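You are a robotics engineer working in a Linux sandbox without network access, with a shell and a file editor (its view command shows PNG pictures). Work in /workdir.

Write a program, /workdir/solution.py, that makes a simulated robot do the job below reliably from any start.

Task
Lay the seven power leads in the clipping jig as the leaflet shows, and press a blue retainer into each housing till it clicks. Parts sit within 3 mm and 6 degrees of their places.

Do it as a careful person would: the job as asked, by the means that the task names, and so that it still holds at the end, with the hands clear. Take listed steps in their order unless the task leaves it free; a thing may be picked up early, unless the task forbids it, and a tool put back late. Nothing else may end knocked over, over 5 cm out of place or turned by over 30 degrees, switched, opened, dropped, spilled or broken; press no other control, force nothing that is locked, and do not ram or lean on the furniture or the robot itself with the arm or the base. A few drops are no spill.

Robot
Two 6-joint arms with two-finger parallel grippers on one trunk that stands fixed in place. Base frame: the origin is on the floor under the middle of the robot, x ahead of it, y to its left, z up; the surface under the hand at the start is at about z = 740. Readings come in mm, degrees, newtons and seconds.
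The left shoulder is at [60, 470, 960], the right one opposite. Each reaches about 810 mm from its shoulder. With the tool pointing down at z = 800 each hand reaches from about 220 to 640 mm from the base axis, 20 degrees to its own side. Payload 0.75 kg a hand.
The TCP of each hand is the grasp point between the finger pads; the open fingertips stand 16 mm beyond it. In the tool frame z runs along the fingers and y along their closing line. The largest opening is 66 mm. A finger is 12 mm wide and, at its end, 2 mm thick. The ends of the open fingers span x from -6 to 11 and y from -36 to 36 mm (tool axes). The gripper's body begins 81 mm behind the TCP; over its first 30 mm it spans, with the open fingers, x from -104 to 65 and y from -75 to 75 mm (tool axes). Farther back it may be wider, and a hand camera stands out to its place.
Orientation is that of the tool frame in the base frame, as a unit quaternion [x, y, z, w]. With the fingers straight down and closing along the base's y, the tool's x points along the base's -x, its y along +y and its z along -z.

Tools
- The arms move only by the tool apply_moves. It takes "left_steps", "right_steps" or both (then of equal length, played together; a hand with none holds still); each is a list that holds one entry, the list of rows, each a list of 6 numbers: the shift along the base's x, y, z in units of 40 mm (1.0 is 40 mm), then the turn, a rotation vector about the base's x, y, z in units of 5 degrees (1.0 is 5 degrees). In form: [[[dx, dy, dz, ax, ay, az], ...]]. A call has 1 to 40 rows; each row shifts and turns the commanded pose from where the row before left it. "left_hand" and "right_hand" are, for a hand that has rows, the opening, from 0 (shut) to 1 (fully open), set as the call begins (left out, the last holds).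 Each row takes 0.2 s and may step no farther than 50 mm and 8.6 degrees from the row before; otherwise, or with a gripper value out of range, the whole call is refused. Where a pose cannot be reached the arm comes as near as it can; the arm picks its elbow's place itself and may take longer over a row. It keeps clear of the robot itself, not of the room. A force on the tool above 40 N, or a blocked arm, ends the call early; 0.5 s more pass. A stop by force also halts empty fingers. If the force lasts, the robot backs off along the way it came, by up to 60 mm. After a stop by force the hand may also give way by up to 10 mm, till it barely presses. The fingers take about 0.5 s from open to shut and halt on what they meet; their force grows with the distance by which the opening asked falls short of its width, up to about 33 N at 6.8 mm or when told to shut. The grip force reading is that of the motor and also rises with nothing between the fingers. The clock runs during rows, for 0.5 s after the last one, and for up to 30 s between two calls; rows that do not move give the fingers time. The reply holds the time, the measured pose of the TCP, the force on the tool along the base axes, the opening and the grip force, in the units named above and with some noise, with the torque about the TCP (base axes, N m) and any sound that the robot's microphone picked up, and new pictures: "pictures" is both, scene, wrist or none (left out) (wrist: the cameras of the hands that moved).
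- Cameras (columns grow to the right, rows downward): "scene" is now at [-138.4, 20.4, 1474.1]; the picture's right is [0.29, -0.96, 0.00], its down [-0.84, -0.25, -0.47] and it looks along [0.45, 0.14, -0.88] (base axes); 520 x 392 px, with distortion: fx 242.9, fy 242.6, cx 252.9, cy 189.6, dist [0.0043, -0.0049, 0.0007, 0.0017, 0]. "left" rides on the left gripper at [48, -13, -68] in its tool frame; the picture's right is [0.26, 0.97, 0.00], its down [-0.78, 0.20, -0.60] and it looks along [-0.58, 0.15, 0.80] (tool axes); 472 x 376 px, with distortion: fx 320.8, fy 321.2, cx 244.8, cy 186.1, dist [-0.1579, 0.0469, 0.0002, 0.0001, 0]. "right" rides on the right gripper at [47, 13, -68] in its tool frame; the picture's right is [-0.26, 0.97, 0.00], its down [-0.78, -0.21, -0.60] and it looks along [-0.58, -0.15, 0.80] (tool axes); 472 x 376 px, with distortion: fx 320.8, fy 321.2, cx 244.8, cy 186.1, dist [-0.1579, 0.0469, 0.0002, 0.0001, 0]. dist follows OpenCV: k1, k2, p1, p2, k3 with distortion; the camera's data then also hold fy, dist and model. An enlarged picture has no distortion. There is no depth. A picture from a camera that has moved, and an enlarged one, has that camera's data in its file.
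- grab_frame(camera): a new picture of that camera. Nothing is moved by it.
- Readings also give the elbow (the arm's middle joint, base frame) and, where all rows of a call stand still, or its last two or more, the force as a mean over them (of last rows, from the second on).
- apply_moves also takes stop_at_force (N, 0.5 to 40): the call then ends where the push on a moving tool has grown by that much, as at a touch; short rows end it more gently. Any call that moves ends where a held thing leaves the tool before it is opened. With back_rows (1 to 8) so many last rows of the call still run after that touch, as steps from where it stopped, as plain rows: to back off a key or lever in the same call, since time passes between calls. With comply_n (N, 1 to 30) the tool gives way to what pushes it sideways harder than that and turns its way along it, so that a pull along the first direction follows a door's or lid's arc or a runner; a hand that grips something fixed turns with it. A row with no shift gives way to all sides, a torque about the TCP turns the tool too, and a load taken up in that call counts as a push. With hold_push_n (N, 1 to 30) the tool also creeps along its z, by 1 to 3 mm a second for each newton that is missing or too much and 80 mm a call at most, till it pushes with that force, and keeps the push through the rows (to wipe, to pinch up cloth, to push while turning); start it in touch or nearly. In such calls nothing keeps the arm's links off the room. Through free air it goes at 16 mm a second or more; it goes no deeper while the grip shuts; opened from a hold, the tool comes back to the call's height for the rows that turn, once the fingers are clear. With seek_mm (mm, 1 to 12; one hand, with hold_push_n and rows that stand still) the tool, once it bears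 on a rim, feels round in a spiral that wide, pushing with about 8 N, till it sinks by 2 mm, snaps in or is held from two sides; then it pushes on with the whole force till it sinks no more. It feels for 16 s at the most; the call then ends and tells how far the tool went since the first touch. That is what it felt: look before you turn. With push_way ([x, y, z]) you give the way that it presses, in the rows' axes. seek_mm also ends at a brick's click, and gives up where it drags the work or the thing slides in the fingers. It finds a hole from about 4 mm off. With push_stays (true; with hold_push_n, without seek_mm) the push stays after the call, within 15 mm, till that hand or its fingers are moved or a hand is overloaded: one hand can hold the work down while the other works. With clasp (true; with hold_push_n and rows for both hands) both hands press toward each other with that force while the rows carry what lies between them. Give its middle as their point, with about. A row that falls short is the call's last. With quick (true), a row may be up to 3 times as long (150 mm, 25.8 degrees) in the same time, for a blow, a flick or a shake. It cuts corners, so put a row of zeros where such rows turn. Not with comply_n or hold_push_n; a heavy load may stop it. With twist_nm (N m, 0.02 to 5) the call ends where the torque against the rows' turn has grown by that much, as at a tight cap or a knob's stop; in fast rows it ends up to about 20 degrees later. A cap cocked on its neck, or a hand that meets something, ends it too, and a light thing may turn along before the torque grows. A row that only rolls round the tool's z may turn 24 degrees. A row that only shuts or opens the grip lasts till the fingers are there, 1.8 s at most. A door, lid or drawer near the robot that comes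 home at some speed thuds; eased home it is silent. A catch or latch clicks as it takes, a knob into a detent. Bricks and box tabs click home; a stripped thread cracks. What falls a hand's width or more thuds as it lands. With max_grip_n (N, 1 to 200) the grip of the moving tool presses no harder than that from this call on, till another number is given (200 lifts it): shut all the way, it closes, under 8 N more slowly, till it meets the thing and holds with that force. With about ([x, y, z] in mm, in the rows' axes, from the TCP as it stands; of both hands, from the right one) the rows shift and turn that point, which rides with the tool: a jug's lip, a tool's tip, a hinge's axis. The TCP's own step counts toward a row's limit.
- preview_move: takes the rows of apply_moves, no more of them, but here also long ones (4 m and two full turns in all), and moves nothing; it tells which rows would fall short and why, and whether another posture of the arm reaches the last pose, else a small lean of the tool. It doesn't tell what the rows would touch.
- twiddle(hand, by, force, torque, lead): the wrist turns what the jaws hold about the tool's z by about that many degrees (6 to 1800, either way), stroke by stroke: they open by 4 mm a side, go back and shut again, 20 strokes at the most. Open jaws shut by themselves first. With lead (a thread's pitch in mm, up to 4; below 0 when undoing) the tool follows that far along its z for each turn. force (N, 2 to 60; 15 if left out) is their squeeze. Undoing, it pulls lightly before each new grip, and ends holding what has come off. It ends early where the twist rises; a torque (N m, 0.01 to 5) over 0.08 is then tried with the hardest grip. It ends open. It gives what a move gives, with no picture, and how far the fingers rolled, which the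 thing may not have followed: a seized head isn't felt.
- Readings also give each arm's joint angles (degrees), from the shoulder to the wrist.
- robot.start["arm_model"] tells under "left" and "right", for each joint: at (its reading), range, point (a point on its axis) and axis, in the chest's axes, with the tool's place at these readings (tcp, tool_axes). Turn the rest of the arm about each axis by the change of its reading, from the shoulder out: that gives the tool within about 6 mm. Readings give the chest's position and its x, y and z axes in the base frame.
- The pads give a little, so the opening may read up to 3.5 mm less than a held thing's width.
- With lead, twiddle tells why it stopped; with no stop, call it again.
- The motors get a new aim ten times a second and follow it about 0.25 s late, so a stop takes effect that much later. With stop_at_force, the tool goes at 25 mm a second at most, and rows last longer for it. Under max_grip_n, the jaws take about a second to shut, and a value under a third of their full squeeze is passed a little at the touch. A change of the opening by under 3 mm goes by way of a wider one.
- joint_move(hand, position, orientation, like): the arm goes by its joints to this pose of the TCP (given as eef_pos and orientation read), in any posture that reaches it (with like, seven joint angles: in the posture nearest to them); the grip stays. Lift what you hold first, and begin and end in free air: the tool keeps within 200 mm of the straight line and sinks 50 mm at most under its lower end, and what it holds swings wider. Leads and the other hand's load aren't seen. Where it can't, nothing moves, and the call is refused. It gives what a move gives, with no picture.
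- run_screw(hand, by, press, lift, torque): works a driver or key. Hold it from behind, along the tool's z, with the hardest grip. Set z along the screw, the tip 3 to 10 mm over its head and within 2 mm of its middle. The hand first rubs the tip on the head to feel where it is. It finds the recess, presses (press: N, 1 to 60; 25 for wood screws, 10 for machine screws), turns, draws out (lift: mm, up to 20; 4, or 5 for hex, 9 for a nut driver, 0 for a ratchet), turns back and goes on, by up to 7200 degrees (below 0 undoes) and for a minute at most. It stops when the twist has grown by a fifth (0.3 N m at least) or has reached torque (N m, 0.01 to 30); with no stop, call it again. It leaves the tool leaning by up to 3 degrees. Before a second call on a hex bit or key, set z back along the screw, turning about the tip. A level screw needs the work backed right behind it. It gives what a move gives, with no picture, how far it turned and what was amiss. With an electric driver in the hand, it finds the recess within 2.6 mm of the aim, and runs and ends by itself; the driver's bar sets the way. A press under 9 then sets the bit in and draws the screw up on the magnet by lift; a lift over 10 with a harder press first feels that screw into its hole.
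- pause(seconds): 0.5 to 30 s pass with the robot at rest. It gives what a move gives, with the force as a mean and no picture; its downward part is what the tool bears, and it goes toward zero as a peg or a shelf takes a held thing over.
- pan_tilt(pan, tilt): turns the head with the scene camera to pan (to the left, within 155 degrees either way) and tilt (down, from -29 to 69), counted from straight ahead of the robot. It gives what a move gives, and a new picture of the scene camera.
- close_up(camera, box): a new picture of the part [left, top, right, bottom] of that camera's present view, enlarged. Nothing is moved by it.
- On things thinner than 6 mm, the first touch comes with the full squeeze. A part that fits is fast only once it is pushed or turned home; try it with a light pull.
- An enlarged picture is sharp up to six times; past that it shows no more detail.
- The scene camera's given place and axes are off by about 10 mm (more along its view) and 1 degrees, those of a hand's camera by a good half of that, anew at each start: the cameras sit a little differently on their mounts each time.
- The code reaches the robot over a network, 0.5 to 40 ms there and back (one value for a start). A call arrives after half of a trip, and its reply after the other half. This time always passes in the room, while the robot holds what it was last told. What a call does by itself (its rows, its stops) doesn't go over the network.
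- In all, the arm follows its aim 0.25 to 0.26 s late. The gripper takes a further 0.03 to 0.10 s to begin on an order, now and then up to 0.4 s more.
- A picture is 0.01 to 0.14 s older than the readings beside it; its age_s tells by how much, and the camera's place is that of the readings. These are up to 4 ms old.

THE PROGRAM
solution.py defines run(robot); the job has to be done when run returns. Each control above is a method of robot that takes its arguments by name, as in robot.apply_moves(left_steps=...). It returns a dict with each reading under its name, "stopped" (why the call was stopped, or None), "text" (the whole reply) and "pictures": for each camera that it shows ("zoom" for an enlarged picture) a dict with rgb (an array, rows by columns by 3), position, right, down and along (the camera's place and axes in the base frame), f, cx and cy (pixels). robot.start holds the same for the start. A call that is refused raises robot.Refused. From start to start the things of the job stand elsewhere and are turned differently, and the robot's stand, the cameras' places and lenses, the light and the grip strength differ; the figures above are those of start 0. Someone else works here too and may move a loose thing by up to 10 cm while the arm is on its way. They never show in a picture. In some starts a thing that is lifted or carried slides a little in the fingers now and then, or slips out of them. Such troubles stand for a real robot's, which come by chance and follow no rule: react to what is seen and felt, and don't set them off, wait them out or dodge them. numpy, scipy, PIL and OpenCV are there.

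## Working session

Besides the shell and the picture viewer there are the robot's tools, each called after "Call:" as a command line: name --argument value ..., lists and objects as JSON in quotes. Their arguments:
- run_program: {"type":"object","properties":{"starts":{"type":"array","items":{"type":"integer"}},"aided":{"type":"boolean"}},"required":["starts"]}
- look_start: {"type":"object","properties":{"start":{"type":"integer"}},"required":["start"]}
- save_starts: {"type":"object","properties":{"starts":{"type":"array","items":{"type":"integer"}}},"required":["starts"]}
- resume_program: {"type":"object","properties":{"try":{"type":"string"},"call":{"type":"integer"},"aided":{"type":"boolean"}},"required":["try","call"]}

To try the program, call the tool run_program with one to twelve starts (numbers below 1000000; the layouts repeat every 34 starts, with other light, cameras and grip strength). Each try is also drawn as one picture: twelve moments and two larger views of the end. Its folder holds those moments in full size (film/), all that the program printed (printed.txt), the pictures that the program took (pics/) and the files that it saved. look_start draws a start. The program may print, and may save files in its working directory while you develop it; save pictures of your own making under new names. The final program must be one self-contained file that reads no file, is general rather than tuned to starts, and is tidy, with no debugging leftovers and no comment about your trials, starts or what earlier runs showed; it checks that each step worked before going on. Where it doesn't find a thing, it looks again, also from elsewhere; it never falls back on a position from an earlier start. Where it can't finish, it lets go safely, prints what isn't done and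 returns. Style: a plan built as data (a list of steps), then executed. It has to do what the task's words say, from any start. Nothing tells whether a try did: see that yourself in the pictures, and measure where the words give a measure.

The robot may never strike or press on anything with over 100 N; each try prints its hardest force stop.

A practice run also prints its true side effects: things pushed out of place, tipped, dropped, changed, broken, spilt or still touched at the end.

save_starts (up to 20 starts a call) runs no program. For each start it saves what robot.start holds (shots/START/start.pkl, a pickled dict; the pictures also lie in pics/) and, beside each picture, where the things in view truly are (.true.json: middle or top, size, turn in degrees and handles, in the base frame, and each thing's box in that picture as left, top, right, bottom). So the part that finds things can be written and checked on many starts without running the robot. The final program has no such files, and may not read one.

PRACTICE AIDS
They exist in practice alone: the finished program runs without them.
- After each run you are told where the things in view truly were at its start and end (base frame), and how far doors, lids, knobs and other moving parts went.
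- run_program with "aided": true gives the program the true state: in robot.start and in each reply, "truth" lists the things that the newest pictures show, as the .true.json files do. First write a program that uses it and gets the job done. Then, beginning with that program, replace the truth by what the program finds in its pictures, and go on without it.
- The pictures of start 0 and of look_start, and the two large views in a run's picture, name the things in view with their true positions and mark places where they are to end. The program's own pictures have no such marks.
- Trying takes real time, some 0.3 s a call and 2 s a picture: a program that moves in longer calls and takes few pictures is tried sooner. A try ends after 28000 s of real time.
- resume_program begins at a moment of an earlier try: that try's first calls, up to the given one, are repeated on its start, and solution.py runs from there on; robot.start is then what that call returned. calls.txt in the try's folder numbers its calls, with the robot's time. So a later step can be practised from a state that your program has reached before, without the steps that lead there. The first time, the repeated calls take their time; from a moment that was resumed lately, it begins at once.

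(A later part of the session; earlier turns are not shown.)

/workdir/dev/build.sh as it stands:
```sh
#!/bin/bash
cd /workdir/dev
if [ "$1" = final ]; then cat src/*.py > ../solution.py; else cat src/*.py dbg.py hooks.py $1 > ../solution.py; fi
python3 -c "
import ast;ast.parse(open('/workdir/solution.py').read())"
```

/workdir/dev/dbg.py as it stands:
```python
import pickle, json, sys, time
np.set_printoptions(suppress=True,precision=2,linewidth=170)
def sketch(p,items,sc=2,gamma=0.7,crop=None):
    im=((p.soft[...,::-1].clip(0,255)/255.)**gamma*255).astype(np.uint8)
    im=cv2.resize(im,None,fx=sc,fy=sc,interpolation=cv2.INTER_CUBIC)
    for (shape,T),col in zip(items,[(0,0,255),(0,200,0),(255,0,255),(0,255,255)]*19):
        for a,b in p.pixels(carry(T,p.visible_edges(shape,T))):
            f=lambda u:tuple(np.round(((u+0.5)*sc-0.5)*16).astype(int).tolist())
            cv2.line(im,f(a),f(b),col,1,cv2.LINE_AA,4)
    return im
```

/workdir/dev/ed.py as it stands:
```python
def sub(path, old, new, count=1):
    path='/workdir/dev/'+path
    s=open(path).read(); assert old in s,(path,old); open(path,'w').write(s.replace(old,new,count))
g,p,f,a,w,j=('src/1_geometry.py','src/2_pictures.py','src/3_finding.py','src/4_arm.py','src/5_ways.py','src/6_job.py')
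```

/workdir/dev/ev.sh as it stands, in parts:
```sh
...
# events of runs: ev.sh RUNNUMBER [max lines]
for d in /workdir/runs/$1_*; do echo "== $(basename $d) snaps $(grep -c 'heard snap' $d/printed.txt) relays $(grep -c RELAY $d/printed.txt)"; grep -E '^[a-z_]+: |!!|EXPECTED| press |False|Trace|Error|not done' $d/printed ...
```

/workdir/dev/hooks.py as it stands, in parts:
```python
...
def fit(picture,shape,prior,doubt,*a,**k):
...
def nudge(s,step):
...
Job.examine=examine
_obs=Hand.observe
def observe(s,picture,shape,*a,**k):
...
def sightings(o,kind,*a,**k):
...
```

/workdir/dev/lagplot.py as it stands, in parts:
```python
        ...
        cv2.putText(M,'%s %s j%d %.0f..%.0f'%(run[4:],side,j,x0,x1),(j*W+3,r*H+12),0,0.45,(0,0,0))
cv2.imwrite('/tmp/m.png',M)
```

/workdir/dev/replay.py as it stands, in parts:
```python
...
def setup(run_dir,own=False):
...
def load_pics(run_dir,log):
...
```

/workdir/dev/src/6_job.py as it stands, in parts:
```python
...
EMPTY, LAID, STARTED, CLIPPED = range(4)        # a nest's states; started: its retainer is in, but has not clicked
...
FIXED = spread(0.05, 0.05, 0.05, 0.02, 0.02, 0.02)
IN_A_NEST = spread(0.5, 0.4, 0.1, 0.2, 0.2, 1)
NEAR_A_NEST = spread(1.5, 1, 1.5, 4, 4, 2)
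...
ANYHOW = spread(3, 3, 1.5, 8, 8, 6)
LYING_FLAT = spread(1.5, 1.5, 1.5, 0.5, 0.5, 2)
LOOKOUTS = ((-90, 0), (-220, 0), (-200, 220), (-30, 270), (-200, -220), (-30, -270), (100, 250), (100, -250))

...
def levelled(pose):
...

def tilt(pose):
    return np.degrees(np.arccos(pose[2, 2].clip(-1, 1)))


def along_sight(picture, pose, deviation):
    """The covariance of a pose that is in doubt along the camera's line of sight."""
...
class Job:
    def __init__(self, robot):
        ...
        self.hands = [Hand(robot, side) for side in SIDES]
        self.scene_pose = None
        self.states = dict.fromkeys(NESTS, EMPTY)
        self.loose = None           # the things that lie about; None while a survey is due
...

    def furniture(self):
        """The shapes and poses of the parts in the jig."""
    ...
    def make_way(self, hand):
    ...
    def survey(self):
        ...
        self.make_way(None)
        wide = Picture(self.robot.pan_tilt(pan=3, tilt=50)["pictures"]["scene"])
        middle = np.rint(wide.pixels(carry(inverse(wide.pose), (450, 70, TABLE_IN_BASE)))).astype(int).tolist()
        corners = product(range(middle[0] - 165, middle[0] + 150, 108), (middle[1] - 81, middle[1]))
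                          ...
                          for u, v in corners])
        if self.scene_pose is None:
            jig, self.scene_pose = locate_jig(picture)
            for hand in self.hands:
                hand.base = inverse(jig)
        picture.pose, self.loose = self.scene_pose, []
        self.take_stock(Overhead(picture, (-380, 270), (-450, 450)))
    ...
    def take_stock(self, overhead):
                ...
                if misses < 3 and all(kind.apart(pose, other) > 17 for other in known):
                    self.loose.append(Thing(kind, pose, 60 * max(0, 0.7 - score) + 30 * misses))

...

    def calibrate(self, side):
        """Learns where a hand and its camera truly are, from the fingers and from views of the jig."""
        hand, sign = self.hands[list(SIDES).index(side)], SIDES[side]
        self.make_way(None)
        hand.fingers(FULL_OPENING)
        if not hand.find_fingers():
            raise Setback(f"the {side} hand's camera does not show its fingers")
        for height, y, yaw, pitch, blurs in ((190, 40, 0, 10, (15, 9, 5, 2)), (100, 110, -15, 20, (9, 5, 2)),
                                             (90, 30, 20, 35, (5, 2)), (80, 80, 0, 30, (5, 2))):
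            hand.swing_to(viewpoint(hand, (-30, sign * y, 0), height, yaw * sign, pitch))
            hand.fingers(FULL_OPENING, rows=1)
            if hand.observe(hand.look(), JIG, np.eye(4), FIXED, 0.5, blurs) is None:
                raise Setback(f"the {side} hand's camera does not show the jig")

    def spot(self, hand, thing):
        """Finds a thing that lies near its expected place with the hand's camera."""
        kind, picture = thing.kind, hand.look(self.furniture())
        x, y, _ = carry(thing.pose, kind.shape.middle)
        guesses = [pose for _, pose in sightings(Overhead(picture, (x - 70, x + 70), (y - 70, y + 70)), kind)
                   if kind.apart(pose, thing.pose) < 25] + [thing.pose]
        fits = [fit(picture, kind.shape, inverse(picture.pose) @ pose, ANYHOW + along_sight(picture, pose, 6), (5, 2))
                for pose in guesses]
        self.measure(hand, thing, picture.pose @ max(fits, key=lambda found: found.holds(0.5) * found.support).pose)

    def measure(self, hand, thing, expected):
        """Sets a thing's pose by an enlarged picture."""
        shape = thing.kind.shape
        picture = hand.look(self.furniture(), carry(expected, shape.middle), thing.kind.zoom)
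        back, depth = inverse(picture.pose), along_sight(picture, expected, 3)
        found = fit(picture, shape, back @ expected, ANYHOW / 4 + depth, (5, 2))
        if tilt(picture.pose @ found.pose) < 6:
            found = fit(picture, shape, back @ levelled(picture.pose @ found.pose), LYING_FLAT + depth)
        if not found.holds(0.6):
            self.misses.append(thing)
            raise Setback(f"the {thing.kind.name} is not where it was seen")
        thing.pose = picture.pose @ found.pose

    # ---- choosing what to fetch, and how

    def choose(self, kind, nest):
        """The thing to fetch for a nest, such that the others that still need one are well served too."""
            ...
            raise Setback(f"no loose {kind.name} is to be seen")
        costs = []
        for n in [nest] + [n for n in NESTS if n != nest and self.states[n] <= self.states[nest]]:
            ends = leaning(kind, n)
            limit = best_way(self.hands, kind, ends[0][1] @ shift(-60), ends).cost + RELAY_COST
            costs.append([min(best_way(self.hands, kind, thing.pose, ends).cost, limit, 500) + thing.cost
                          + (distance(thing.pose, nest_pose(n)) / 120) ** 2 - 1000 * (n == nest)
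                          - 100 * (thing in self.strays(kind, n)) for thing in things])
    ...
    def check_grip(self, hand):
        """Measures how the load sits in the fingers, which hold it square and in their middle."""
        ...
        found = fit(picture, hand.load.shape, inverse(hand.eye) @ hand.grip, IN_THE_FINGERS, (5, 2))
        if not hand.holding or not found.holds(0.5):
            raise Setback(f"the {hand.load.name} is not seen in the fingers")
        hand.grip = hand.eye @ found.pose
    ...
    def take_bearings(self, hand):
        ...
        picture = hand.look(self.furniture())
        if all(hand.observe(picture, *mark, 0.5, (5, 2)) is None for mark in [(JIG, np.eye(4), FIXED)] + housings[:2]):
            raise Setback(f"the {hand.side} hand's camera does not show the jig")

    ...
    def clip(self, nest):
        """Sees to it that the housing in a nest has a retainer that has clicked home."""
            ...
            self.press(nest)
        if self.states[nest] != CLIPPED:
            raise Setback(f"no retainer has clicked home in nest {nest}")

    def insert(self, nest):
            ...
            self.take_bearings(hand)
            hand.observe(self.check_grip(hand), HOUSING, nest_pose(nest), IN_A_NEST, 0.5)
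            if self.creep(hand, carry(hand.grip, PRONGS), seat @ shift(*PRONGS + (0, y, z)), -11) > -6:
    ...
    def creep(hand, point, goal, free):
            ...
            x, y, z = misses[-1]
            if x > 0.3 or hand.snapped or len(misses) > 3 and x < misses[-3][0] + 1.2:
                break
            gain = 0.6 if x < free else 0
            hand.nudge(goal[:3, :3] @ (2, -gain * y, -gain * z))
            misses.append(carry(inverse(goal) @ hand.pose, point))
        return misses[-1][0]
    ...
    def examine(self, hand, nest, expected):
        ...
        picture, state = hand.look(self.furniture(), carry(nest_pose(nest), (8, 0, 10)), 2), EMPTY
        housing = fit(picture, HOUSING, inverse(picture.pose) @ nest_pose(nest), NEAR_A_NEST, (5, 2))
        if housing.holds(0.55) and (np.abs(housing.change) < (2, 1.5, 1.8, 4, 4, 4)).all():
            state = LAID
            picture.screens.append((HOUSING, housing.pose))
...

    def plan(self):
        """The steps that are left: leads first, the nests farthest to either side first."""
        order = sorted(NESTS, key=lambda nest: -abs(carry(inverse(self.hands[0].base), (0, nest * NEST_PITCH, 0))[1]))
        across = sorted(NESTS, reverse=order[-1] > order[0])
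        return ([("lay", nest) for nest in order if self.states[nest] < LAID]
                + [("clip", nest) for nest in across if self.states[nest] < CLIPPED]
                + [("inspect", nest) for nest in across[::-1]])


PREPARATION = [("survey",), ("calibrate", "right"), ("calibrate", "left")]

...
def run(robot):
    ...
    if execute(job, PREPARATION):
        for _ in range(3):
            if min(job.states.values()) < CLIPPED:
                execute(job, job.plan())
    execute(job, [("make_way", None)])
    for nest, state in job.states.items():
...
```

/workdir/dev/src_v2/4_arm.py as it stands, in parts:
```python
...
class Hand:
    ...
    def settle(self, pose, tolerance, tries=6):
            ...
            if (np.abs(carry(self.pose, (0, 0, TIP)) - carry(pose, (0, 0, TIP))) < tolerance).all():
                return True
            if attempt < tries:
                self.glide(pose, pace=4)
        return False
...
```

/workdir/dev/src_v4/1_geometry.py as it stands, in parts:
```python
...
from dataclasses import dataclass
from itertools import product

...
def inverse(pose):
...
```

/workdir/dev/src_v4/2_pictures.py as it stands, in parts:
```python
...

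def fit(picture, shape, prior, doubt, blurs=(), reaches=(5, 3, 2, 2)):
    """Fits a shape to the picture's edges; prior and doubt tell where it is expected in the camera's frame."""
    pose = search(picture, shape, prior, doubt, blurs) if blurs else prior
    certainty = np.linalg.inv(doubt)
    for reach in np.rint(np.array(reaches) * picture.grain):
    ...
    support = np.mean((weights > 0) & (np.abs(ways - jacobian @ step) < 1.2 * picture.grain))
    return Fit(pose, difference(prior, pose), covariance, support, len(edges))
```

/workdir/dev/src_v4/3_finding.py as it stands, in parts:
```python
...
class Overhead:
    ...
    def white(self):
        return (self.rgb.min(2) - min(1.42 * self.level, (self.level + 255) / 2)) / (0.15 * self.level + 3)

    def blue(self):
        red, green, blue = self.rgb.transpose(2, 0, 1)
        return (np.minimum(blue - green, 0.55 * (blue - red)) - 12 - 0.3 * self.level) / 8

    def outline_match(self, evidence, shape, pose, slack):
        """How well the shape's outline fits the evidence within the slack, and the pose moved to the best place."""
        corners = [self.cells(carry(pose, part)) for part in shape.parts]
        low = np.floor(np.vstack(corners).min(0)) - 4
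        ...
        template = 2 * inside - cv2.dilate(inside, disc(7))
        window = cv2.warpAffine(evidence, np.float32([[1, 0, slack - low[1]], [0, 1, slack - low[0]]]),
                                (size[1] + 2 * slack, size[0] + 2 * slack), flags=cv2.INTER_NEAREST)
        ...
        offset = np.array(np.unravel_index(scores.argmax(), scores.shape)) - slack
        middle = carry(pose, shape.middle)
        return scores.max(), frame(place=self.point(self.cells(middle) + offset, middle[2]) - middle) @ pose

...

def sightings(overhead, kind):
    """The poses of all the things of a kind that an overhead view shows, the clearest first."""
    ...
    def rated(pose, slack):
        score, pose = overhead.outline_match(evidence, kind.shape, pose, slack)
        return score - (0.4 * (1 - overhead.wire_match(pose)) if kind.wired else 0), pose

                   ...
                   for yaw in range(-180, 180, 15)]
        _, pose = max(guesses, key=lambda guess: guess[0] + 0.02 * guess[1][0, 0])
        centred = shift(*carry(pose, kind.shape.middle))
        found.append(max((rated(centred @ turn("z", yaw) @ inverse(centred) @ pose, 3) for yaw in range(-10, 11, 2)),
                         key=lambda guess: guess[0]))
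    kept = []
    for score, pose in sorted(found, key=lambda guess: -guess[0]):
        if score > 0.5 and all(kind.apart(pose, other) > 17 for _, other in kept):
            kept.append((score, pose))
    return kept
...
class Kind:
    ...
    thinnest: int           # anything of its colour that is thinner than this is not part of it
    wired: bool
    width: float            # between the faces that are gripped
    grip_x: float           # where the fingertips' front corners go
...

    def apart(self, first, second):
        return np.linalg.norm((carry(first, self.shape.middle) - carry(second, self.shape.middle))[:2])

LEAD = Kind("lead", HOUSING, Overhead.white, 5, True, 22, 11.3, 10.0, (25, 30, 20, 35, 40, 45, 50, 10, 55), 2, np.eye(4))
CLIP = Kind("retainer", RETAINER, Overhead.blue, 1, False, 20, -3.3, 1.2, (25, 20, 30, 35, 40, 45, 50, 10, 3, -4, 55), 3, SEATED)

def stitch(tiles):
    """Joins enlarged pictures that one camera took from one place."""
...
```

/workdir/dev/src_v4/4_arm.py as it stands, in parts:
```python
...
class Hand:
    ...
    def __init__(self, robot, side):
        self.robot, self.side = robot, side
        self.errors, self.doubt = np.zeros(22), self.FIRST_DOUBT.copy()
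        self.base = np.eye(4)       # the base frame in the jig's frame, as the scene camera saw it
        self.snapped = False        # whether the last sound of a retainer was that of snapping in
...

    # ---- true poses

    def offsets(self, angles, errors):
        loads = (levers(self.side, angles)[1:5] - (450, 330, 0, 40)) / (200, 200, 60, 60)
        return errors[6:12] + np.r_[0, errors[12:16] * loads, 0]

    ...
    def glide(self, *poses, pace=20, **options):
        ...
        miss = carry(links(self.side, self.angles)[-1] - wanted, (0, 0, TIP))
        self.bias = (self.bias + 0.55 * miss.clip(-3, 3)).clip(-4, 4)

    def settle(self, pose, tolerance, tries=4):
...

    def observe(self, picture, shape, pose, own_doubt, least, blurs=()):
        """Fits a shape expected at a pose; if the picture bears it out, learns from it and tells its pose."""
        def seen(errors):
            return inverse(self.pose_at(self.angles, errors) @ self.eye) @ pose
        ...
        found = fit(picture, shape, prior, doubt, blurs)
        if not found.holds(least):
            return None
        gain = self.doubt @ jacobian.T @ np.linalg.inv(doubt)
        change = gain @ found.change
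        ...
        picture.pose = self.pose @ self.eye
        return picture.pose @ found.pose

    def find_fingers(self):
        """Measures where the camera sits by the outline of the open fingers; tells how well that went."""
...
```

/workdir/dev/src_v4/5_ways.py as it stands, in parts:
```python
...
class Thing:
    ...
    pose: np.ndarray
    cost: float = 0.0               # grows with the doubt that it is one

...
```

```bash
cd /workdir/dev; ls ../runs | grep -E '^00[5-9]|^01[0-2]' | tr '\n' ' '; cat > t_survey.py <<'EOF'
"""survey check on recorded first surveys: t_survey.py RUNDIR..."""
import glob,os,sys
for f in sorted(glob.glob('/workdir/dev/src/[123]_*.py'))+['/workdir/dev/dbg.py']: exec(compile(open(f).read(),f,'exec'))
import replay
def survey_picture(d):
    cache='/tmp/sv_'+os.path.basename(d)+'.pkl'
    if os.path.exists(cache): tiles,jig,pose=pickle.load(open(cache,'rb'))
    else:
        L=pickle.load(open(d+'/log.pkl','rb'))
        if isinstance(L,tuple):
            replay.load_pics(d,L[1]);tiles=[]
            for n,k,r in L[1]:
                if n=='close_up' and k['camera']=='scene': tiles.append(r['pictures']['zoom'])
                elif tiles: break
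        else: tiles=[e[3]['pictures']['zoom'] for e in L if e[0]=='zoom']
        jig,pose=locate_jig(stitch(tiles));pickle.dump((tiles,jig,pose),open(cache,'wb'))
    p=stitch(tiles);p.pose=pose
    return p,jig
if __name__=='__main__':
  for d in sys.argv[1:]:
    s=int(d.split('start')[1])%34;p,jig=survey_picture(d)
    o=Overhead(p,(-380,270),(-450,450))
    truth=json.load(open(f'/workdir/shots/{s}/pics/000_scene.true.json'))
    truth=truth if isinstance(truth,list) else truth['things'];line=os.path.basename(d)+' lvl %3d'%o.level
    for kind,nm,off in((LEAD,'power lead',(6.5,0,0)),(CLIP,'power lead retainer',(1.5,0,0))):
        T_=[x for x in truth if x['name']==nm];rows=[]
        for sc,T in sightings(o,kind):
            c=carry(jig@T,off);b=min(T_,key=lambda x:np.linalg.norm(np.array(x['centre'])[:2]-c[:2]))
            rows.append((sc,*(c[:2]-b['centre'][:2]),(heading(jig@T)-b['yaw']-90+180)%360-180,*T[:2,3]))
        rows=np.array(rows).reshape(-1,6);ok=np.hypot(rows[:,1],rows[:,2])<30;g=rows[ok]
        line+=' | %s %d/%d'%(kind.name,ok.sum(),len(T_))
        if ok.any(): line+=' min %.2f dxy %.1f dyaw %.0f'%(g[:,0].min(),np.abs(g[:,1:3]-np.median(g[:,1:3],0)).max(),np.abs(g[:,3]).max())
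        if (~ok).any(): line+=' FALSE '+str(rows[~ok][:,[0,4,5]].round(2).tolist())
    print(line)
EOF
python3 - <<'EOF'
from ed import *
sub(f,'''        return (np.minimum(blue - green, 0.55 * (blue - red)) - 12 - 0.3 * self.level) / 8
''','''        return np.minimum((blue - red) / (blue + red + 30) - 0.15, 2 * (blue - green) / (blue + green + 30) - 0.13) / 0.05
''')
EOF
python3 t_survey.py ../runs/020_* ../runs/021_*
```

```text
005_start0 006_start0 007_start0 008_start10 008_start14 008_start17 008_start5 008_start7 008_start8 009_start5 010_start5 011_start14 012_start5 020_start0 lvl  87 | lead 7/7 min 0.82 dxy 3.3 dyaw 3 | retainer 7/7 min 0.79 dxy 1.2 dyaw 7
020_start13 lvl  92 | lead 7/7 min 0.69 dxy 3.0 dyaw 3 | retainer 7/7 min 0.84 dxy 0.7 dyaw 2 FALSE [[0.51, 6.69, 128.1], [0.51, 0.82, -127.3]]
020_start5 lvl  69 | lead 7/7 min 0.72 dxy 6.2 dyaw 6 | retainer 7/7 min 0.81 dxy 1.4 dyaw 6
020_start6 lvl  78 | lead 7/7 min 0.73 dxy 3.7 dyaw 6 | retainer 7/7 min 0.84 dxy 1.7 dyaw 4 FALSE [[0.56, 0.6, -127.36], [0.53, 1.24, 128.59]]
021_start1 lvl  77 | lead 7/7 min 0.61 dxy 4.1 dyaw 4 | retainer 7/7 min 0.83 dxy 1.5 dyaw 1 FALSE [[0.5, 0.89, -127.78]]
021_start10 lvl  75 | lead 7/7 min 0.67 dxy 2.1 dyaw 9 | retainer 7/7 min 0.85 dxy 1.0 dyaw 3 FALSE [[0.64, 1.02, 128.67], [0.64, 1.31, -128.43], [0.57, 1.31, -58.84], [0.56, 1.31, 18.42], [0.56, 0.95, 57.15], [0.55, 1.77, -28.15]]
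021_start14 lvl 134 | lead 7/7 min 0.65 dxy 6.6 dyaw 3 | retainer 7/7 min 0.71 dxy 2.0 dyaw 6
021_start2 lvl  74 | lead 7/7 min 0.73 dxy 4.9 dyaw 2 | retainer 7/7 min 0.88 dxy 1.5 dyaw 4 FALSE [[0.61, 1.68, -128.22], [0.6, 1.36, 128.81], [0.56, 0.4, 57.3], [0.56, 0.37, 17.62], [0.54, 0.37, -22.06], [0.53, 1.15, -68.64]]
021_start3 lvl  81 | lead 7/7 min 0.73 dxy 5.2 dyaw 4 | retainer 7/7 min 0.83 dxy 1.5 dyaw 3 FALSE [[0.59, 1.64, 128.87], [0.58, 1.96, -128.15], [0.56, 0.72, 57.36], [0.55, 0.57, 16.71], [0.55, 0.64, -62.66], [0.54, 0.57, -22.97]]
021_start4 lvl  99 | lead 7/7 min 0.75 dxy 0.9 dyaw 2 | retainer 7/7 min 0.86 dxy 0.7 dyaw 2 FALSE [[0.62, 1.33, 128.9], [0.61, 2.64, -128.19], [0.56, 1.33, -22.0], [0.56, 1.4, 57.37], [0.55, 1.33, 17.69], [0.55, 1.3, -62.67]]
021_start7 lvl  79 | lead 7/7 min 0.73 dxy 1.4 dyaw 2 | retainer 7/7 min 0.84 dxy 0.7 dyaw 4 FALSE [[0.67, 2.45, -128.97], [0.67, 2.45, 129.04], [0.56, 1.99, 10.96], [0.55, 1.46, -21.85], [0.55, 1.46, 61.6], [0.55, 2.45, -57.43]]
021_start8 lvl  99 | lead 7/7 min 0.82 dxy 2.6 dyaw 6 | retainer 7/7 min 0.83 dxy 1.6 dyaw 2 FALSE [[0.59, 0.91, -127.2], [0.59, 0.91, 126.67], [0.54, 0.46, 57.21], [0.54, 0.53, -22.16], [0.54, 1.31, 16.57], [0.54, 1.38, -62.81]]
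```

```bash
cd /workdir/dev; python3 - <<'EOF'
from ed import *
# --- fitting from another start
sub(p,'''def fit(picture, shape, prior, doubt, blurs=(), reaches=(5, 3, 2, 2)):
    """Fits a shape to the picture's edges; prior and doubt tell where it is expected in the camera's frame."""
    pose = search(picture, shape, prior, doubt, blurs) if blurs else prior
''','''def fit(picture, shape, prior, doubt, blurs=(), reaches=(5, 3, 2, 2), start=None):
    """Fits a shape to the picture's edges; prior and doubt tell where it is expected in the camera's frame."""
    around = (prior, doubt) if start is None else (start, doubt / 4)
    pose = search(picture, shape, *around, blurs) if blurs else prior
''')
sub(p,'''    return Fit(pose, difference(prior, pose), covariance, support, len(edges))
''','''    return Fit(pose, difference(prior, pose), covariance, support, len(edges))


def best_fit(*fits):
    return max(fits, key=lambda found: found.holds(0) * found.support)
''')
# --- colour
sub(f,'''        return (self.rgb.min(2) - min(1.42 * self.level, (self.level + 255) / 2)) / (0.15 * self.level + 3)
''','''        level = np.maximum(cv2.medianBlur(self.rgb.min(2).astype(np.uint8), 91), self.level)
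        return (self.rgb.min(2) - np.minimum(1.42 * level, (level + 255) / 2)) / (0.15 * level + 3)
''')
sub(f,'''        if score > 0.5 and all(kind.apart(pose, other) > 17 for _, other in kept):
''','''        x, y, _ = carry(pose, kind.shape.middle)
        is_jig = kind is CLIP and -30 < x < 20 and abs(y) < 150         # the rails and the bar are blue too
        if score > 0.5 and not is_jig and all(kind.apart(pose, other) > 17 for _, other in kept):
''')
sub(f,'''        centred = shift(*carry(pose, kind.shape.middle))
        found.append(max((rated(centred @ turn("z", yaw) @ inverse(centred) @ pose, 3) for yaw in range(-10, 11, 2)),
                         key=lambda guess: guess[0]))
''','''        found.append(max((rated(kind.spun(pose, yaw), 3) for yaw in range(-10, 11, 2)), key=lambda guess: guess[0]))
''')
sub(f,'''    def apart(self, first, second):''','''    def spun(self, pose, yaw):
        return pose @ shift(*self.shape.middle) @ turn("z", yaw) @ shift(*-self.shape.middle)

    def apart(self, first, second):''')
# --- arm
sub(a,'''        self.errors, self.doubt = np.zeros(22), self.FIRST_DOUBT.copy()
''','''        self.errors, self.doubt = np.zeros(22), self.FIRST_DOUBT
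''')
sub(a,'''    # ---- true poses
''','''    # ---- true poses

    def forget(self):
        self.errors, self.doubt = np.zeros(22), self.FIRST_DOUBT
''')
sub(a,'''    def observe(self, picture, shape, pose, own_doubt, least, blurs=()):
        """Fits a shape expected at a pose; if the picture bears it out, learns from it and tells its pose."""
''','''    def observe(self, picture, shape, pose, own_doubt, least, blurs=(), periods=()):
        """Fits a shape expected at a pose and, if the picture bears it out, learns from it; tells whether it did.

        `periods` are the shifts along y by which the shape could be mistaken.
        """
''')
sub(a,'''        if not found.holds(least):
            return None
        gain''','''        found = best_fit(found, *(fit(picture, shape, prior, doubt, blurs, start=found.pose @ shift(y=y)) for y in periods))
        if not found.holds(least):
            return False
        gain''')
sub(a,'''        return picture.pose @ found.pose

    def find_fingers''','''        return True

    def find_fingers''')
sub(a,'''        self.bias = (self.bias + 0.55 * miss.clip(-3, 3)).clip(-4, 4)
''','''        if np.abs(miss).max() > 8:
            raise Setback(f"something is in the {self.side} hand's way")
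        self.bias = (self.bias + 0.55 * miss.clip(-3, 3)).clip(-4, 4)
''')
# --- job
sub(j,'''        self.scene_pose = None
''','''        self.gazes = cycle(((3, 50), (-8, 54), (14, 46)))        # pans and tilts of the head
        self.asides = {side: cycle((0, 45, -45)) for side in SIDES}     # shifts of the views for calibration
        self.scene_pose = None
''')
sub(g,'from itertools import product','from itertools import cycle, product')
sub(j,'''        wide = Picture(self.robot.pan_tilt(pan=3, tilt=50)["pictures"]["scene"])
''','''        if self.scene_pose is None:
            pan, down = next(self.gazes)
            self.robot.pan_tilt(pan=pan, tilt=down)
        wide = Picture(self.robot.grab_frame(camera="scene")["pictures"]["scene"])
''')
s=open(j).read()
i=s.index('    def calibrate(self, side):');k=s.index('    # ---- choosing what to fetch')
s=s[:i]+'''    def calibrate(self, side):
        """Learns where a hand and its camera truly are, from the fingers and from views of the jig."""
        hand, sign, aside = self.hands[list(SIDES).index(side)], SIDES[side], next(self.asides[side])
        self.make_way(None)
        hand.forget()
        if aside:
            hand.swing_to(viewpoint(hand, (-100, sign * 280 + aside, 0), 190, 0, 0))
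        hand.fingers(FULL_OPENING)
        if not hand.find_fingers():
            raise Setback(f"the {side} hand's camera does not show its fingers")
        for height, y, yaw, pitch, *hints in CALIBRATION_VIEWS:
            hand.swing_to(viewpoint(hand, (-30, sign * y + aside, 0), height, yaw * sign, pitch))
            hand.fingers(FULL_OPENING, rows=1)
            if not hand.observe(hand.look(), JIG, np.eye(4), FIXED, 0.68, *hints):
                raise Setback(f"the {side} hand's camera does not show the jig")

    def spot(self, hand, thing):
        """Finds a thing that lies near its expected place with the hand's camera, turned however it may be."""
        kind, picture = thing.kind, hand.look(self.furniture())
        x, y, _ = carry(thing.pose, kind.shape.middle)
        guesses = [pose for _, pose in sightings(Overhead(picture, (x - 70, x + 70), (y - 70, y + 70)), kind)
                   if kind.apart(pose, thing.pose) < 25] + [thing.pose]
        fits = []
        for yaw in (0, 180, 90, -90, 30, -30, 60, -60, 120, -120, 150, -150):
            for pose in (kind.spun(guess, yaw) for guess in guesses):
                doubt = ANYHOW + along_sight(picture, pose, 6)
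                fits.append(fit(picture, kind.shape, inverse(picture.pose) @ pose, doubt, (9, 5, 2)))
            if best_fit(*fits).holds(0.75):
                break
        self.measure(hand, thing, picture.pose @ best_fit(*fits).pose)

    def measure(self, hand, thing, expected):
        """Sets a thing's pose by an enlarged picture; it is taken to lie flat unless the picture speaks against it."""
        shape = thing.kind.shape
        picture = hand.look(self.furniture(), carry(expected, shape.middle), thing.kind.zoom)
        back, depth = inverse(picture.pose), along_sight(picture, expected, 3)
        found = fit(picture, shape, back @ expected, ANYHOW / 4 + depth, (5, 2))
        flat = fit(picture, shape, back @ levelled(picture.pose @ found.pose), LYING_FLAT + depth)
        if flat.support > found.support - 0.06:
            found = flat
        if not found.holds(0.73):
            self.misses.append(thing)
            raise Setback(f"the {thing.kind.name} is not where it was seen")
        thing.pose = picture.pose @ found.pose

'''+s[k:]
open(j,'w').write(s)
sub(j,'''LOOKOUTS =''','''CALIBRATION_VIEWS = (               # height, y, yaw, pitch, the blurs of the search, and the slips to be ruled out
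    (190, 40, 0, 10, (15, 9, 5, 2), (-NEST_PITCH, NEST_PITCH)), (100, 110, -15, 20, (9, 5, 2)),
    (90, 30, 20, 35, (5, 2)), (80, 80, 0, 30, (5, 2)))
LOOKOUTS =''')
sub(j,'''def tilt(pose):
    return np.degrees(np.arccos(pose[2, 2].clip(-1, 1)))


''','')
sub(j,'''        if all(hand.observe(picture, *mark, 0.5, (5, 2)) is None for mark in [(JIG, np.eye(4), FIXED)] + housings[:2]):
''','''        if not any(hand.observe(picture, *mark, 0.6, (5, 2)) for mark in [(JIG, np.eye(4), FIXED)] + housings[:2]):
''')
sub(j,"hand.observe(self.check_grip(hand), HOUSING, nest_pose(nest), IN_A_NEST, 0.5)","hand.observe(self.check_grip(hand), HOUSING, nest_pose(nest), IN_A_NEST, 0.6)")
sub(j,'''        if not hand.holding or not found.holds(0.5):
''','''        if not hand.holding or not found.holds(0.6):
''')
sub(j,'''            if x > 0.3 or hand.snapped or len(misses) > 3 and x < misses[-3][0] + 1.2:
                break
            gain = 0.6 if x < free else 0
            hand.nudge(goal[:3, :3] @ (2, -gain * y, -gain * z))
''','''            held_up = len(misses) > 3 and (x < misses[-3][0] + 1.2 or max(abs(y), abs(z)) > 3)
            if x > 0.3 or hand.snapped or held_up:
                break
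            steering = np.clip((-0.6 * y, -0.6 * z), -1.5, 1.5) * (x < free)
            hand.nudge(goal[:3, :3] @ (2, *steering))
''')
sub(j,'''        housing = fit(picture, HOUSING, inverse(picture.pose) @ nest_pose(nest), NEAR_A_NEST, (5, 2))
        if housing.holds(0.55) and (np.abs(housing.change) < (2, 1.5, 1.8, 4, 4, 4)).all():
''','''        seated, housing = (fit(picture, HOUSING, inverse(picture.pose) @ nest_pose(nest), doubt, (5, 2))
                           for doubt in (IN_A_NEST, NEAR_A_NEST))
        if seated.support > housing.support - 0.04:
            housing = seated
        if housing.holds(0.68) and (np.abs(housing.change[:3]) < 2).all() and np.linalg.norm(housing.change[3:]) < 5.5:
''')
sub(j,'''        if self.states[nest] != CLIPPED:
            raise Setback(f"no retainer''','''        if self.states[nest] in (LAID, STARTED):
            raise Setback(f"no retainer''')
s=open(j).read()
i=s.index('    def plan(self):');k=s.index('PREPARATION =')
s=s[:i]+'''    def plan(self):
        """All leads, all retainers, a last look at each nest. A step that is listed again only makes up for a lapse."""
        order = sorted(NESTS, key=lambda nest: -abs(carry(inverse(self.hands[0].base), (0, nest * NEST_PITCH, 0))[1]))
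        across = sorted(NESTS, reverse=order[-1] > order[0])
        leads, retainers = [("lay", nest) for nest in order], [("clip", nest) for nest in across]
        return 2 * leads + 2 * retainers + [("inspect", nest) for nest in across[::-1]] + leads + retainers


'''+s[k:]
s=s.replace('''        for _ in range(3):
            if min(job.states.values()) < CLIPPED:
                execute(job, job.plan())
''','''        execute(job, job.plan())
''')
open(j,'w').write(s)
s=open('hooks.py').read()
i=s.index('_obs=Hand.observe');k=s.index('_sight=')
open('hooks.py','w').write(s[:i]+s[k:])
EOF
python3 t_survey.py ../runs/020_* ../runs/021_* ../runs/008_start17; ./build.sh
```

```text
020_start0 lvl  87 | lead 7/7 min 0.79 dxy 3.3 dyaw 3 | retainer 7/7 min 0.79 dxy 1.2 dyaw 7
020_start13 lvl  92 | lead 7/7 min 0.68 dxy 2.8 dyaw 5 | retainer 7/7 min 0.84 dxy 0.7 dyaw 2
020_start5 lvl  69 | lead 7/7 min 0.72 dxy 5.2 dyaw 6 | retainer 7/7 min 0.81 dxy 1.4 dyaw 6
020_start6 lvl  78 | lead 7/7 min 0.72 dxy 3.7 dyaw 6 | retainer 7/7 min 0.84 dxy 1.7 dyaw 4
021_start1 lvl  77 | lead 7/7 min 0.58 dxy 4.1 dyaw 4 | retainer 7/7 min 0.83 dxy 1.5 dyaw 1
021_start10 lvl  75 | lead 7/7 min 0.65 dxy 2.1 dyaw 9 | retainer 7/7 min 0.85 dxy 1.0 dyaw 3
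021_start14 lvl 134 | lead 7/7 min 0.63 dxy 6.6 dyaw 6 | retainer 7/7 min 0.71 dxy 2.0 dyaw 6
021_start2 lvl  74 | lead 7/7 min 0.70 dxy 4.9 dyaw 2 | retainer 7/7 min 0.88 dxy 1.5 dyaw 4
021_start3 lvl  81 | lead 7/7 min 0.70 dxy 5.1 dyaw 6 | retainer 7/7 min 0.83 dxy 1.5 dyaw 3
021_start4 lvl  99 | lead 7/7 min 0.71 dxy 0.9 dyaw 2 | retainer 7/7 min 0.86 dxy 0.7 dyaw 2
021_start7 lvl  79 | lead 7/7 min 0.70 dxy 1.4 dyaw 2 | retainer 7/7 min 0.84 dxy 0.7 dyaw 4
021_start8 lvl  99 | lead 7/7 min 0.76 dxy 2.6 dyaw 6 | retainer 7/7 min 0.83 dxy 1.6 dyaw 2
008_start17 lvl  76 | lead 7/7 min 0.71 dxy 1.6 dyaw 4 | retainer 0/7
```

```bash
cd /workdir/dev; cat > /tmp/t.py <<'EOF'
import sys;sys.path.insert(0,'/workdir/dev')
from t_survey import *
ims=[]
for d in ('021_start1','021_start14','021_start10'):
    p,jig=survey_picture('/workdir/runs/'+d);o=Overhead(p,(-380,270),(-450,450))
    sc,T=sightings(o,LEAD)[-1];c=o.cells(T[:3,3]).astype(int)
    cut=lambda a:cv2.resize(a[c[0]-60:c[0]+70,c[1]-45:c[1]+45],None,fx=2,fy=2)
    e=np.dstack([(o.white().clip(-1,1)*127+128)]*3);w=np.dstack([(o.wires/(0.3*o.level+15)).clip(0,1)*255]*3)
    print(d,sc,o.wire_match(T),T[:2,3])
    ims.append(np.hstack([cut(o.rgb[...,::-1]),cut(e),cut(w)]))
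p,jig=survey_picture('/workdir/runs/008_start17')
a=cv2.resize(p.soft[...,::-1],(540,260))
cv2.imwrite('/tmp/m.png',np.vstack([np.hstack(ims[:2]),np.hstack([ims[2],a])]).astype(np.uint8))
EOF
python3 /tmp/t.py
```

```text
021_start1 0.5838502 1.0 [  55.86 -314.86]
021_start14 0.62809247 1.0 [  35.54 -232.69]
021_start10 0.65299326 1.0 [-130.1  -258.42]
```

View /tmp/m.png

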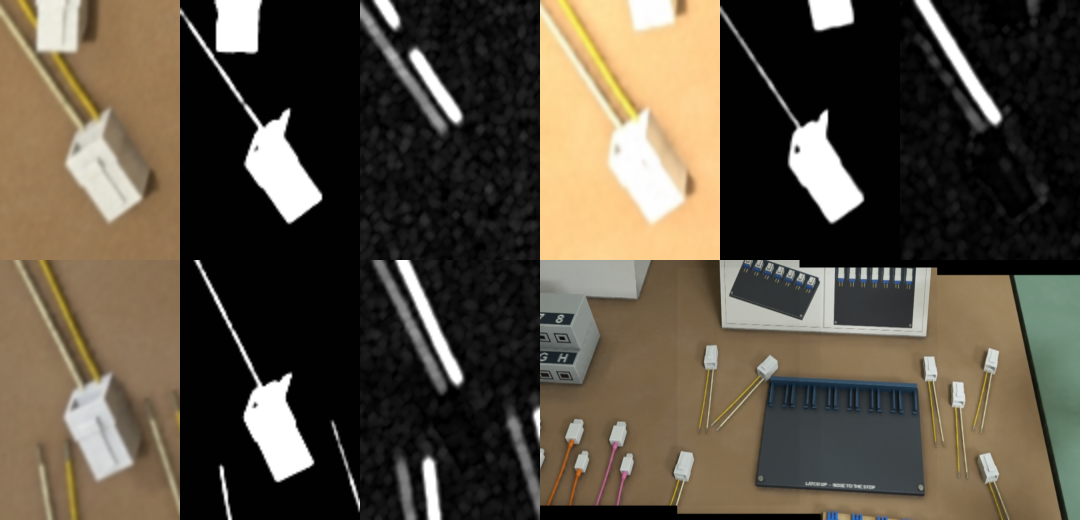

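```bash
cd /workdir/dev; python3 - <<'EOF'
from ed import *
s=open(f).read()
i=s.index('        corners = [self.cells(carry(pose, part))');k=s.index('        window = cv2.warpAffine')
s=s[:i]+'''        whole, top = ([self.cells(carry(pose, np.maximum(part, (-np.inf, -np.inf, floor)))) for part in shape.parts]
                      for floor in (0, 1.5 * shape.middle[2]))
        low = np.floor(np.vstack(whole).min(0)) - 4
        size = (np.vstack(whole).max(0) + 5 - low).astype(int)
        if size.max() > 200:
            return 0.0, pose
        whole, top = (silhouette([part - low for part in parts], size) for parts in (whole, top))
        template = top + whole - cv2.dilate(whole, disc(7))         # the sides may lie in shade and do not count
'''+s[k:]
s=s.replace('''def sightings(overhead, kind):''','''def silhouette(parts, size):
    """The share of each cell that the hulls of some sets of points cover."""
    inside = np.zeros(size * 2, np.uint8)
    for part in parts:
        cv2.fillConvexPoly(inside, cv2.convexHull((part[:, ::-1] * 32 + 8).astype(np.int32)), 255, shift=4)
    return cv2.resize(inside, None, fx=0.5, fy=0.5, interpolation=cv2.INTER_AREA).astype(np.float32) / 255


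def sightings(overhead, kind):''')
open(f,'w').write(s)
EOF
python3 t_survey.py ../runs/020_* ../runs/021_*
cat > t_wrist.py <<'EOF'
"""sightings in the recorded wrist pictures in which things were spotted"""
import sys,glob,pickle,numpy as np,replay
for d in sys.argv[1:]:
    g=replay.setup(d);globals().update({k:v for k,v in g.items() if not k.startswith('__')})
    start,log=pickle.load(open(d+'/log.pkl','rb'));replay.load_pics(d,log)
    log=[l for l in log if not isinstance(l[2],str)]
    R=pickle.load(open(d+'/fits.pkl','rb'));res={'hou':[],'ret':[]};done=set()
    for i,r in enumerate(R):
        if r[8]!='spot' or r[1] in done: continue
        done.add(r[1]);m=next(x for x in R[i:] if x[8]=='measure')
        if m[9]<0.8: continue
        T=m[3]@m[4];kind=LEAD if r[2]=='hou' else CLIP
        p=Picture(next(iter(log[r[1]-1][2]['pictures'].values())));p.pose=r[3]
        p.screens=[(FINGERS[s] if s in(1,-1) else {'hou':HOUSING,'ret':RETAINER}[s],P) for s,P in r[7]]
        x,y,_=carry(T,kind.shape.middle)
        S=[(sc,P) for sc,P in g['_sight'](Overhead(p,(x-70,x+70),(y-70,y+70)),kind) if kind.apart(P,T)<15]
        res[r[2]].append('%.2f/%d/%d'%(S[0][0],kind.apart(S[0][1],T),abs(heading(inverse(T)@S[0][1]))) if S else '-')
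    print(d[-11:],*res['hou'][:7],'|',*res['ret'][:7])
EOF
python3 t_wrist.py ../runs/020_start{0,5,13} ../runs/021_start{7,10,14}
```

```text
020_start0 lvl  87 | lead 7/7 min 0.94 dxy 3.3 dyaw 1 FALSE [[0.64, -100.13, 378.19]] | retainer 7/7 min 0.89 dxy 1.2 dyaw 3
020_start13 lvl  92 | lead 7/7 min 0.96 dxy 3.1 dyaw 1 FALSE [[0.53, -124.27, 393.86]] | retainer 7/7 min 0.87 dxy 1.4 dyaw 2
020_start5 lvl  69 | lead 7/7 min 0.95 dxy 6.2 dyaw 3 FALSE [[0.54, -122.38, 397.49]] | retainer 7/7 min 0.86 dxy 2.1 dyaw 6
020_start6 lvl  78 | lead 7/7 min 0.96 dxy 3.6 dyaw 1 FALSE [[0.52, -123.44, 396.1]] | retainer 7/7 min 0.87 dxy 0.7 dyaw 3
021_start1 lvl  77 | lead 7/7 min 0.95 dxy 3.2 dyaw 2 FALSE [[0.56, -124.35, 394.63]] | retainer 7/7 min 0.89 dxy 1.2 dyaw 3
021_start10 lvl  75 | lead 7/7 min 0.94 dxy 1.8 dyaw 1 FALSE [[0.53, -123.5, 396.54]] | retainer 7/7 min 0.88 dxy 1.0 dyaw 2
021_start14 lvl 134 | lead 7/7 min 0.93 dxy 6.6 dyaw 3 FALSE [[0.52, -125.35, 393.19]] | retainer 7/7 min 0.79 dxy 2.0 dyaw 3
021_start2 lvl  74 | lead 7/7 min 0.95 dxy 5.9 dyaw 3 FALSE [[0.72, -86.84, 395.29]] | retainer 7/7 min 0.89 dxy 1.5 dyaw 4
021_start3 lvl  81 | lead 7/7 min 0.95 dxy 5.1 dyaw 5 FALSE [[0.55, -123.3, 396.49]] | retainer 7/7 min 0.84 dxy 2.1 dyaw 97
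021_start4 lvl  99 | lead 7/7 min 0.95 dxy 0.4 dyaw 1 FALSE [[0.53, -123.38, 394.28]] | retainer 7/7 min 0.89 dxy 0.7 dyaw 2
021_start7 lvl  79 | lead 7/7 min 0.95 dxy 1.4 dyaw 1 FALSE [[0.54, -124.43, 395.63]] | retainer 7/7 min 0.85 dxy 0.9 dyaw 3
021_start8 lvl  99 | lead 7/7 min 0.95 dxy 2.6 dyaw 1 FALSE [[0.53, -123.68, 397.15]] | retainer 7/7 min 0.86 dxy 1.0 dyaw 2
/020_start0 0.77/0/0 0.75/3/0 0.82/1/0 0.81/1/0 0.94/5/0 0.89/0/0 0.94/3/0 | 0.88/6/1 0.89/5/1 0.91/5/0 0.87/4/5 0.88/4/2 0.90/4/0 0.89/3/0
/020_start5 0.97/1/0 0.86/1/0 0.84/0/0 0.83/3/0 0.88/0/0 0.79/4/2 0.77/2/1 | 0.90/3/4 0.92/2/3 0.89/3/5 0.90/2/0 0.90/2/1 0.88/3/0 0.92/2/1
020_start13 0.68/3/0 0.64/3/0 0.74/0/0 0.63/3/0 0.72/0/0 0.71/1/0 0.68/1/0 | 0.88/1/0 0.89/2/0 0.86/0/0 0.79/13/0 0.93/1/1 0.92/1/3 0.93/1/5
/021_start7 0.86/0/0 - 0.82/1/0 - 0.83/1/0 - - | 0.92/1/1 0.90/1/0 0.92/1/1 0.93/2/0 0.89/3/1 0.91/3/1 0.91/2/2
021_start10 0.90/1/0 0.96/1/0 0.96/0/0 0.81/0/0 0.59/6/0 0.89/0/0 0.55/7/2 | 0.90/2/0 0.90/4/2 0.88/1/1 0.94/2/1 0.93/2/1 0.92/2/3 0.94/2/0
021_start14 - - - - 0.86/1/0 0.91/0/2 0.75/3/2 | 0.91/0/0 0.93/0/0 0.92/0/1 0.89/0/1 0.93/0/0 0.94/1/0
```

```bash
cd /workdir/dev; python3 - <<'EOF'
from ed import *
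sub(f,'''    def outline_match(self, evidence, shape, pose, slack):
        """How well the shape's outline fits the evidence within the slack, and the pose moved to the best place."""
''','''    def outline_match(self, evidence, kind, pose, slack):
        """How well a kind's outline fits the evidence within the slack, and the pose moved to the best place."""
''')
sub(f,'''        whole, top = ([self.cells(carry(pose, np.maximum(part, (-np.inf, -np.inf, floor)))) for part in shape.parts]
                      for floor in (0, 1.5 * shape.middle[2]))
''','''        whole, top = ([self.cells(carry(pose, np.maximum(part, (-np.inf, -np.inf, floor)))) for part in kind.shape.parts]
                      for floor in (0, kind.shaded))
''')
sub(f,"disc(7))         # the sides may lie in shade and do not count","disc(7))")
sub(f,"        middle = carry(pose, shape.middle)\n","        middle = carry(pose, kind.shape.middle)\n")
sub(f,"overhead.outline_match(evidence, kind.shape, pose, slack)","overhead.outline_match(evidence, kind, pose, slack)")
sub(f,"(0.4 * (1 - overhead.wire_match(pose))","(0.5 * (1 - overhead.wire_match(pose))")
sub(f,"guess[0] + 0.02 * guess[1][0, 0]","guess[0] + 0.03 * guess[1][0, 0]")
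sub(f,"if score > 0.5 and not is_jig","if score > 0.55 and not is_jig")
sub(f,'''    wired: bool
''','''    shaded: float           # up to this height, shade may hide its colour
    wired: bool
''')
s=open(f).read()
i=s.index('LEAD = Kind(');k=s.index('def stitch')
s=s[:i]+'''LEAD = Kind("lead", HOUSING, Overhead.white, thinnest=5, shaded=15, wired=True, width=22, grip_x=11.3, grip_z=10,
            pitches=(25, 30, 20, 35, 40, 45, 50, 10, 55), zoom=2, seat=np.eye(4))
CLIP = Kind("retainer", RETAINER, Overhead.blue, thinnest=1, shaded=0, wired=False, width=20, grip_x=-3.3, grip_z=1.2,
            pitches=(25, 20, 30, 35, 40, 45, 50, 10, 3, -4, 55), zoom=3, seat=SEATED)


'''+s[k:]
open(f,'w').write(s)
sub(w,"    cost: float = 0.0               # grows with the doubt that it is one","    doubts: int = 0                 # how much speaks against its being one")
sub(j,"Thing(kind, pose, 60 * max(0, 0.7 - score) + 30 * misses)","Thing(kind, pose, misses + 2 * (score < kind.clear))")
sub(f,"    wired: bool\n","    clear: float            # the score from which a sighting is beyond doubt\n    wired: bool\n")
sub(f,"shaded=15, wired=True, width=22, grip_x=11.3, grip_z=10,\n            pitches","shaded=15, clear=0.8, wired=True, width=22,\n            grip_x=11.3, grip_z=10, pitches")
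sub(f,"shaded=0, wired=False, width=20, grip_x=-3.3, grip_z=1.2,\n            pitches","shaded=0, clear=0.65, wired=False, width=20,\n            grip_x=-3.3, grip_z=1.2, pitches")
sub(j,'''        costs = []
''','''        things, costs = [thing for thing in things if thing.doubts == min(other.doubts for other in things)], []
''')
sub(j,", limit, 500) + thing.cost\n",", limit, 500)\n")
EOF
python3 t_survey.py ../runs/020_* ../runs/021_* | cut -c1-150; ./build.sh
```

```text
020_start0 lvl  87 | lead 7/7 min 0.94 dxy 3.3 dyaw 1 FALSE [[0.63, -100.13, 378.19]] | retainer 7/7 min 0.79 dxy 1.2 dyaw 7
020_start13 lvl  92 | lead 7/7 min 0.96 dxy 3.1 dyaw 1 | retainer 7/7 min 0.84 dxy 0.7 dyaw 2
020_start5 lvl  69 | lead 7/7 min 0.95 dxy 7.2 dyaw 3 | retainer 7/7 min 0.81 dxy 1.4 dyaw 6
020_start6 lvl  78 | lead 7/7 min 0.96 dxy 3.6 dyaw 1 | retainer 7/7 min 0.84 dxy 1.7 dyaw 4
021_start1 lvl  77 | lead 7/7 min 0.95 dxy 3.2 dyaw 2 | retainer 7/7 min 0.83 dxy 1.5 dyaw 1
021_start10 lvl  75 | lead 7/7 min 0.94 dxy 1.8 dyaw 1 | retainer 7/7 min 0.85 dxy 1.0 dyaw 3
021_start14 lvl 134 | lead 7/7 min 0.92 dxy 6.6 dyaw 3 | retainer 7/7 min 0.71 dxy 2.0 dyaw 6
021_start2 lvl  74 | lead 7/7 min 0.95 dxy 5.9 dyaw 3 FALSE [[0.68, -86.84, 395.29]] | retainer 7/7 min 0.88 dxy 1.5 dyaw 4
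021_start3 lvl  81 | lead 7/7 min 0.95 dxy 5.1 dyaw 5 | retainer 7/7 min 0.83 dxy 1.5 dyaw 3
021_start4 lvl  99 | lead 7/7 min 0.95 dxy 0.4 dyaw 1 | retainer 7/7 min 0.86 dxy 0.7 dyaw 3
021_start7 lvl  79 | lead 7/7 min 0.95 dxy 1.4 dyaw 1 | retainer 7/7 min 0.84 dxy 0.7 dyaw 4
021_start8 lvl  99 | lead 7/7 min 0.95 dxy 2.6 dyaw 1 | retainer 7/7 min 0.83 dxy 1.6 dyaw 2
```

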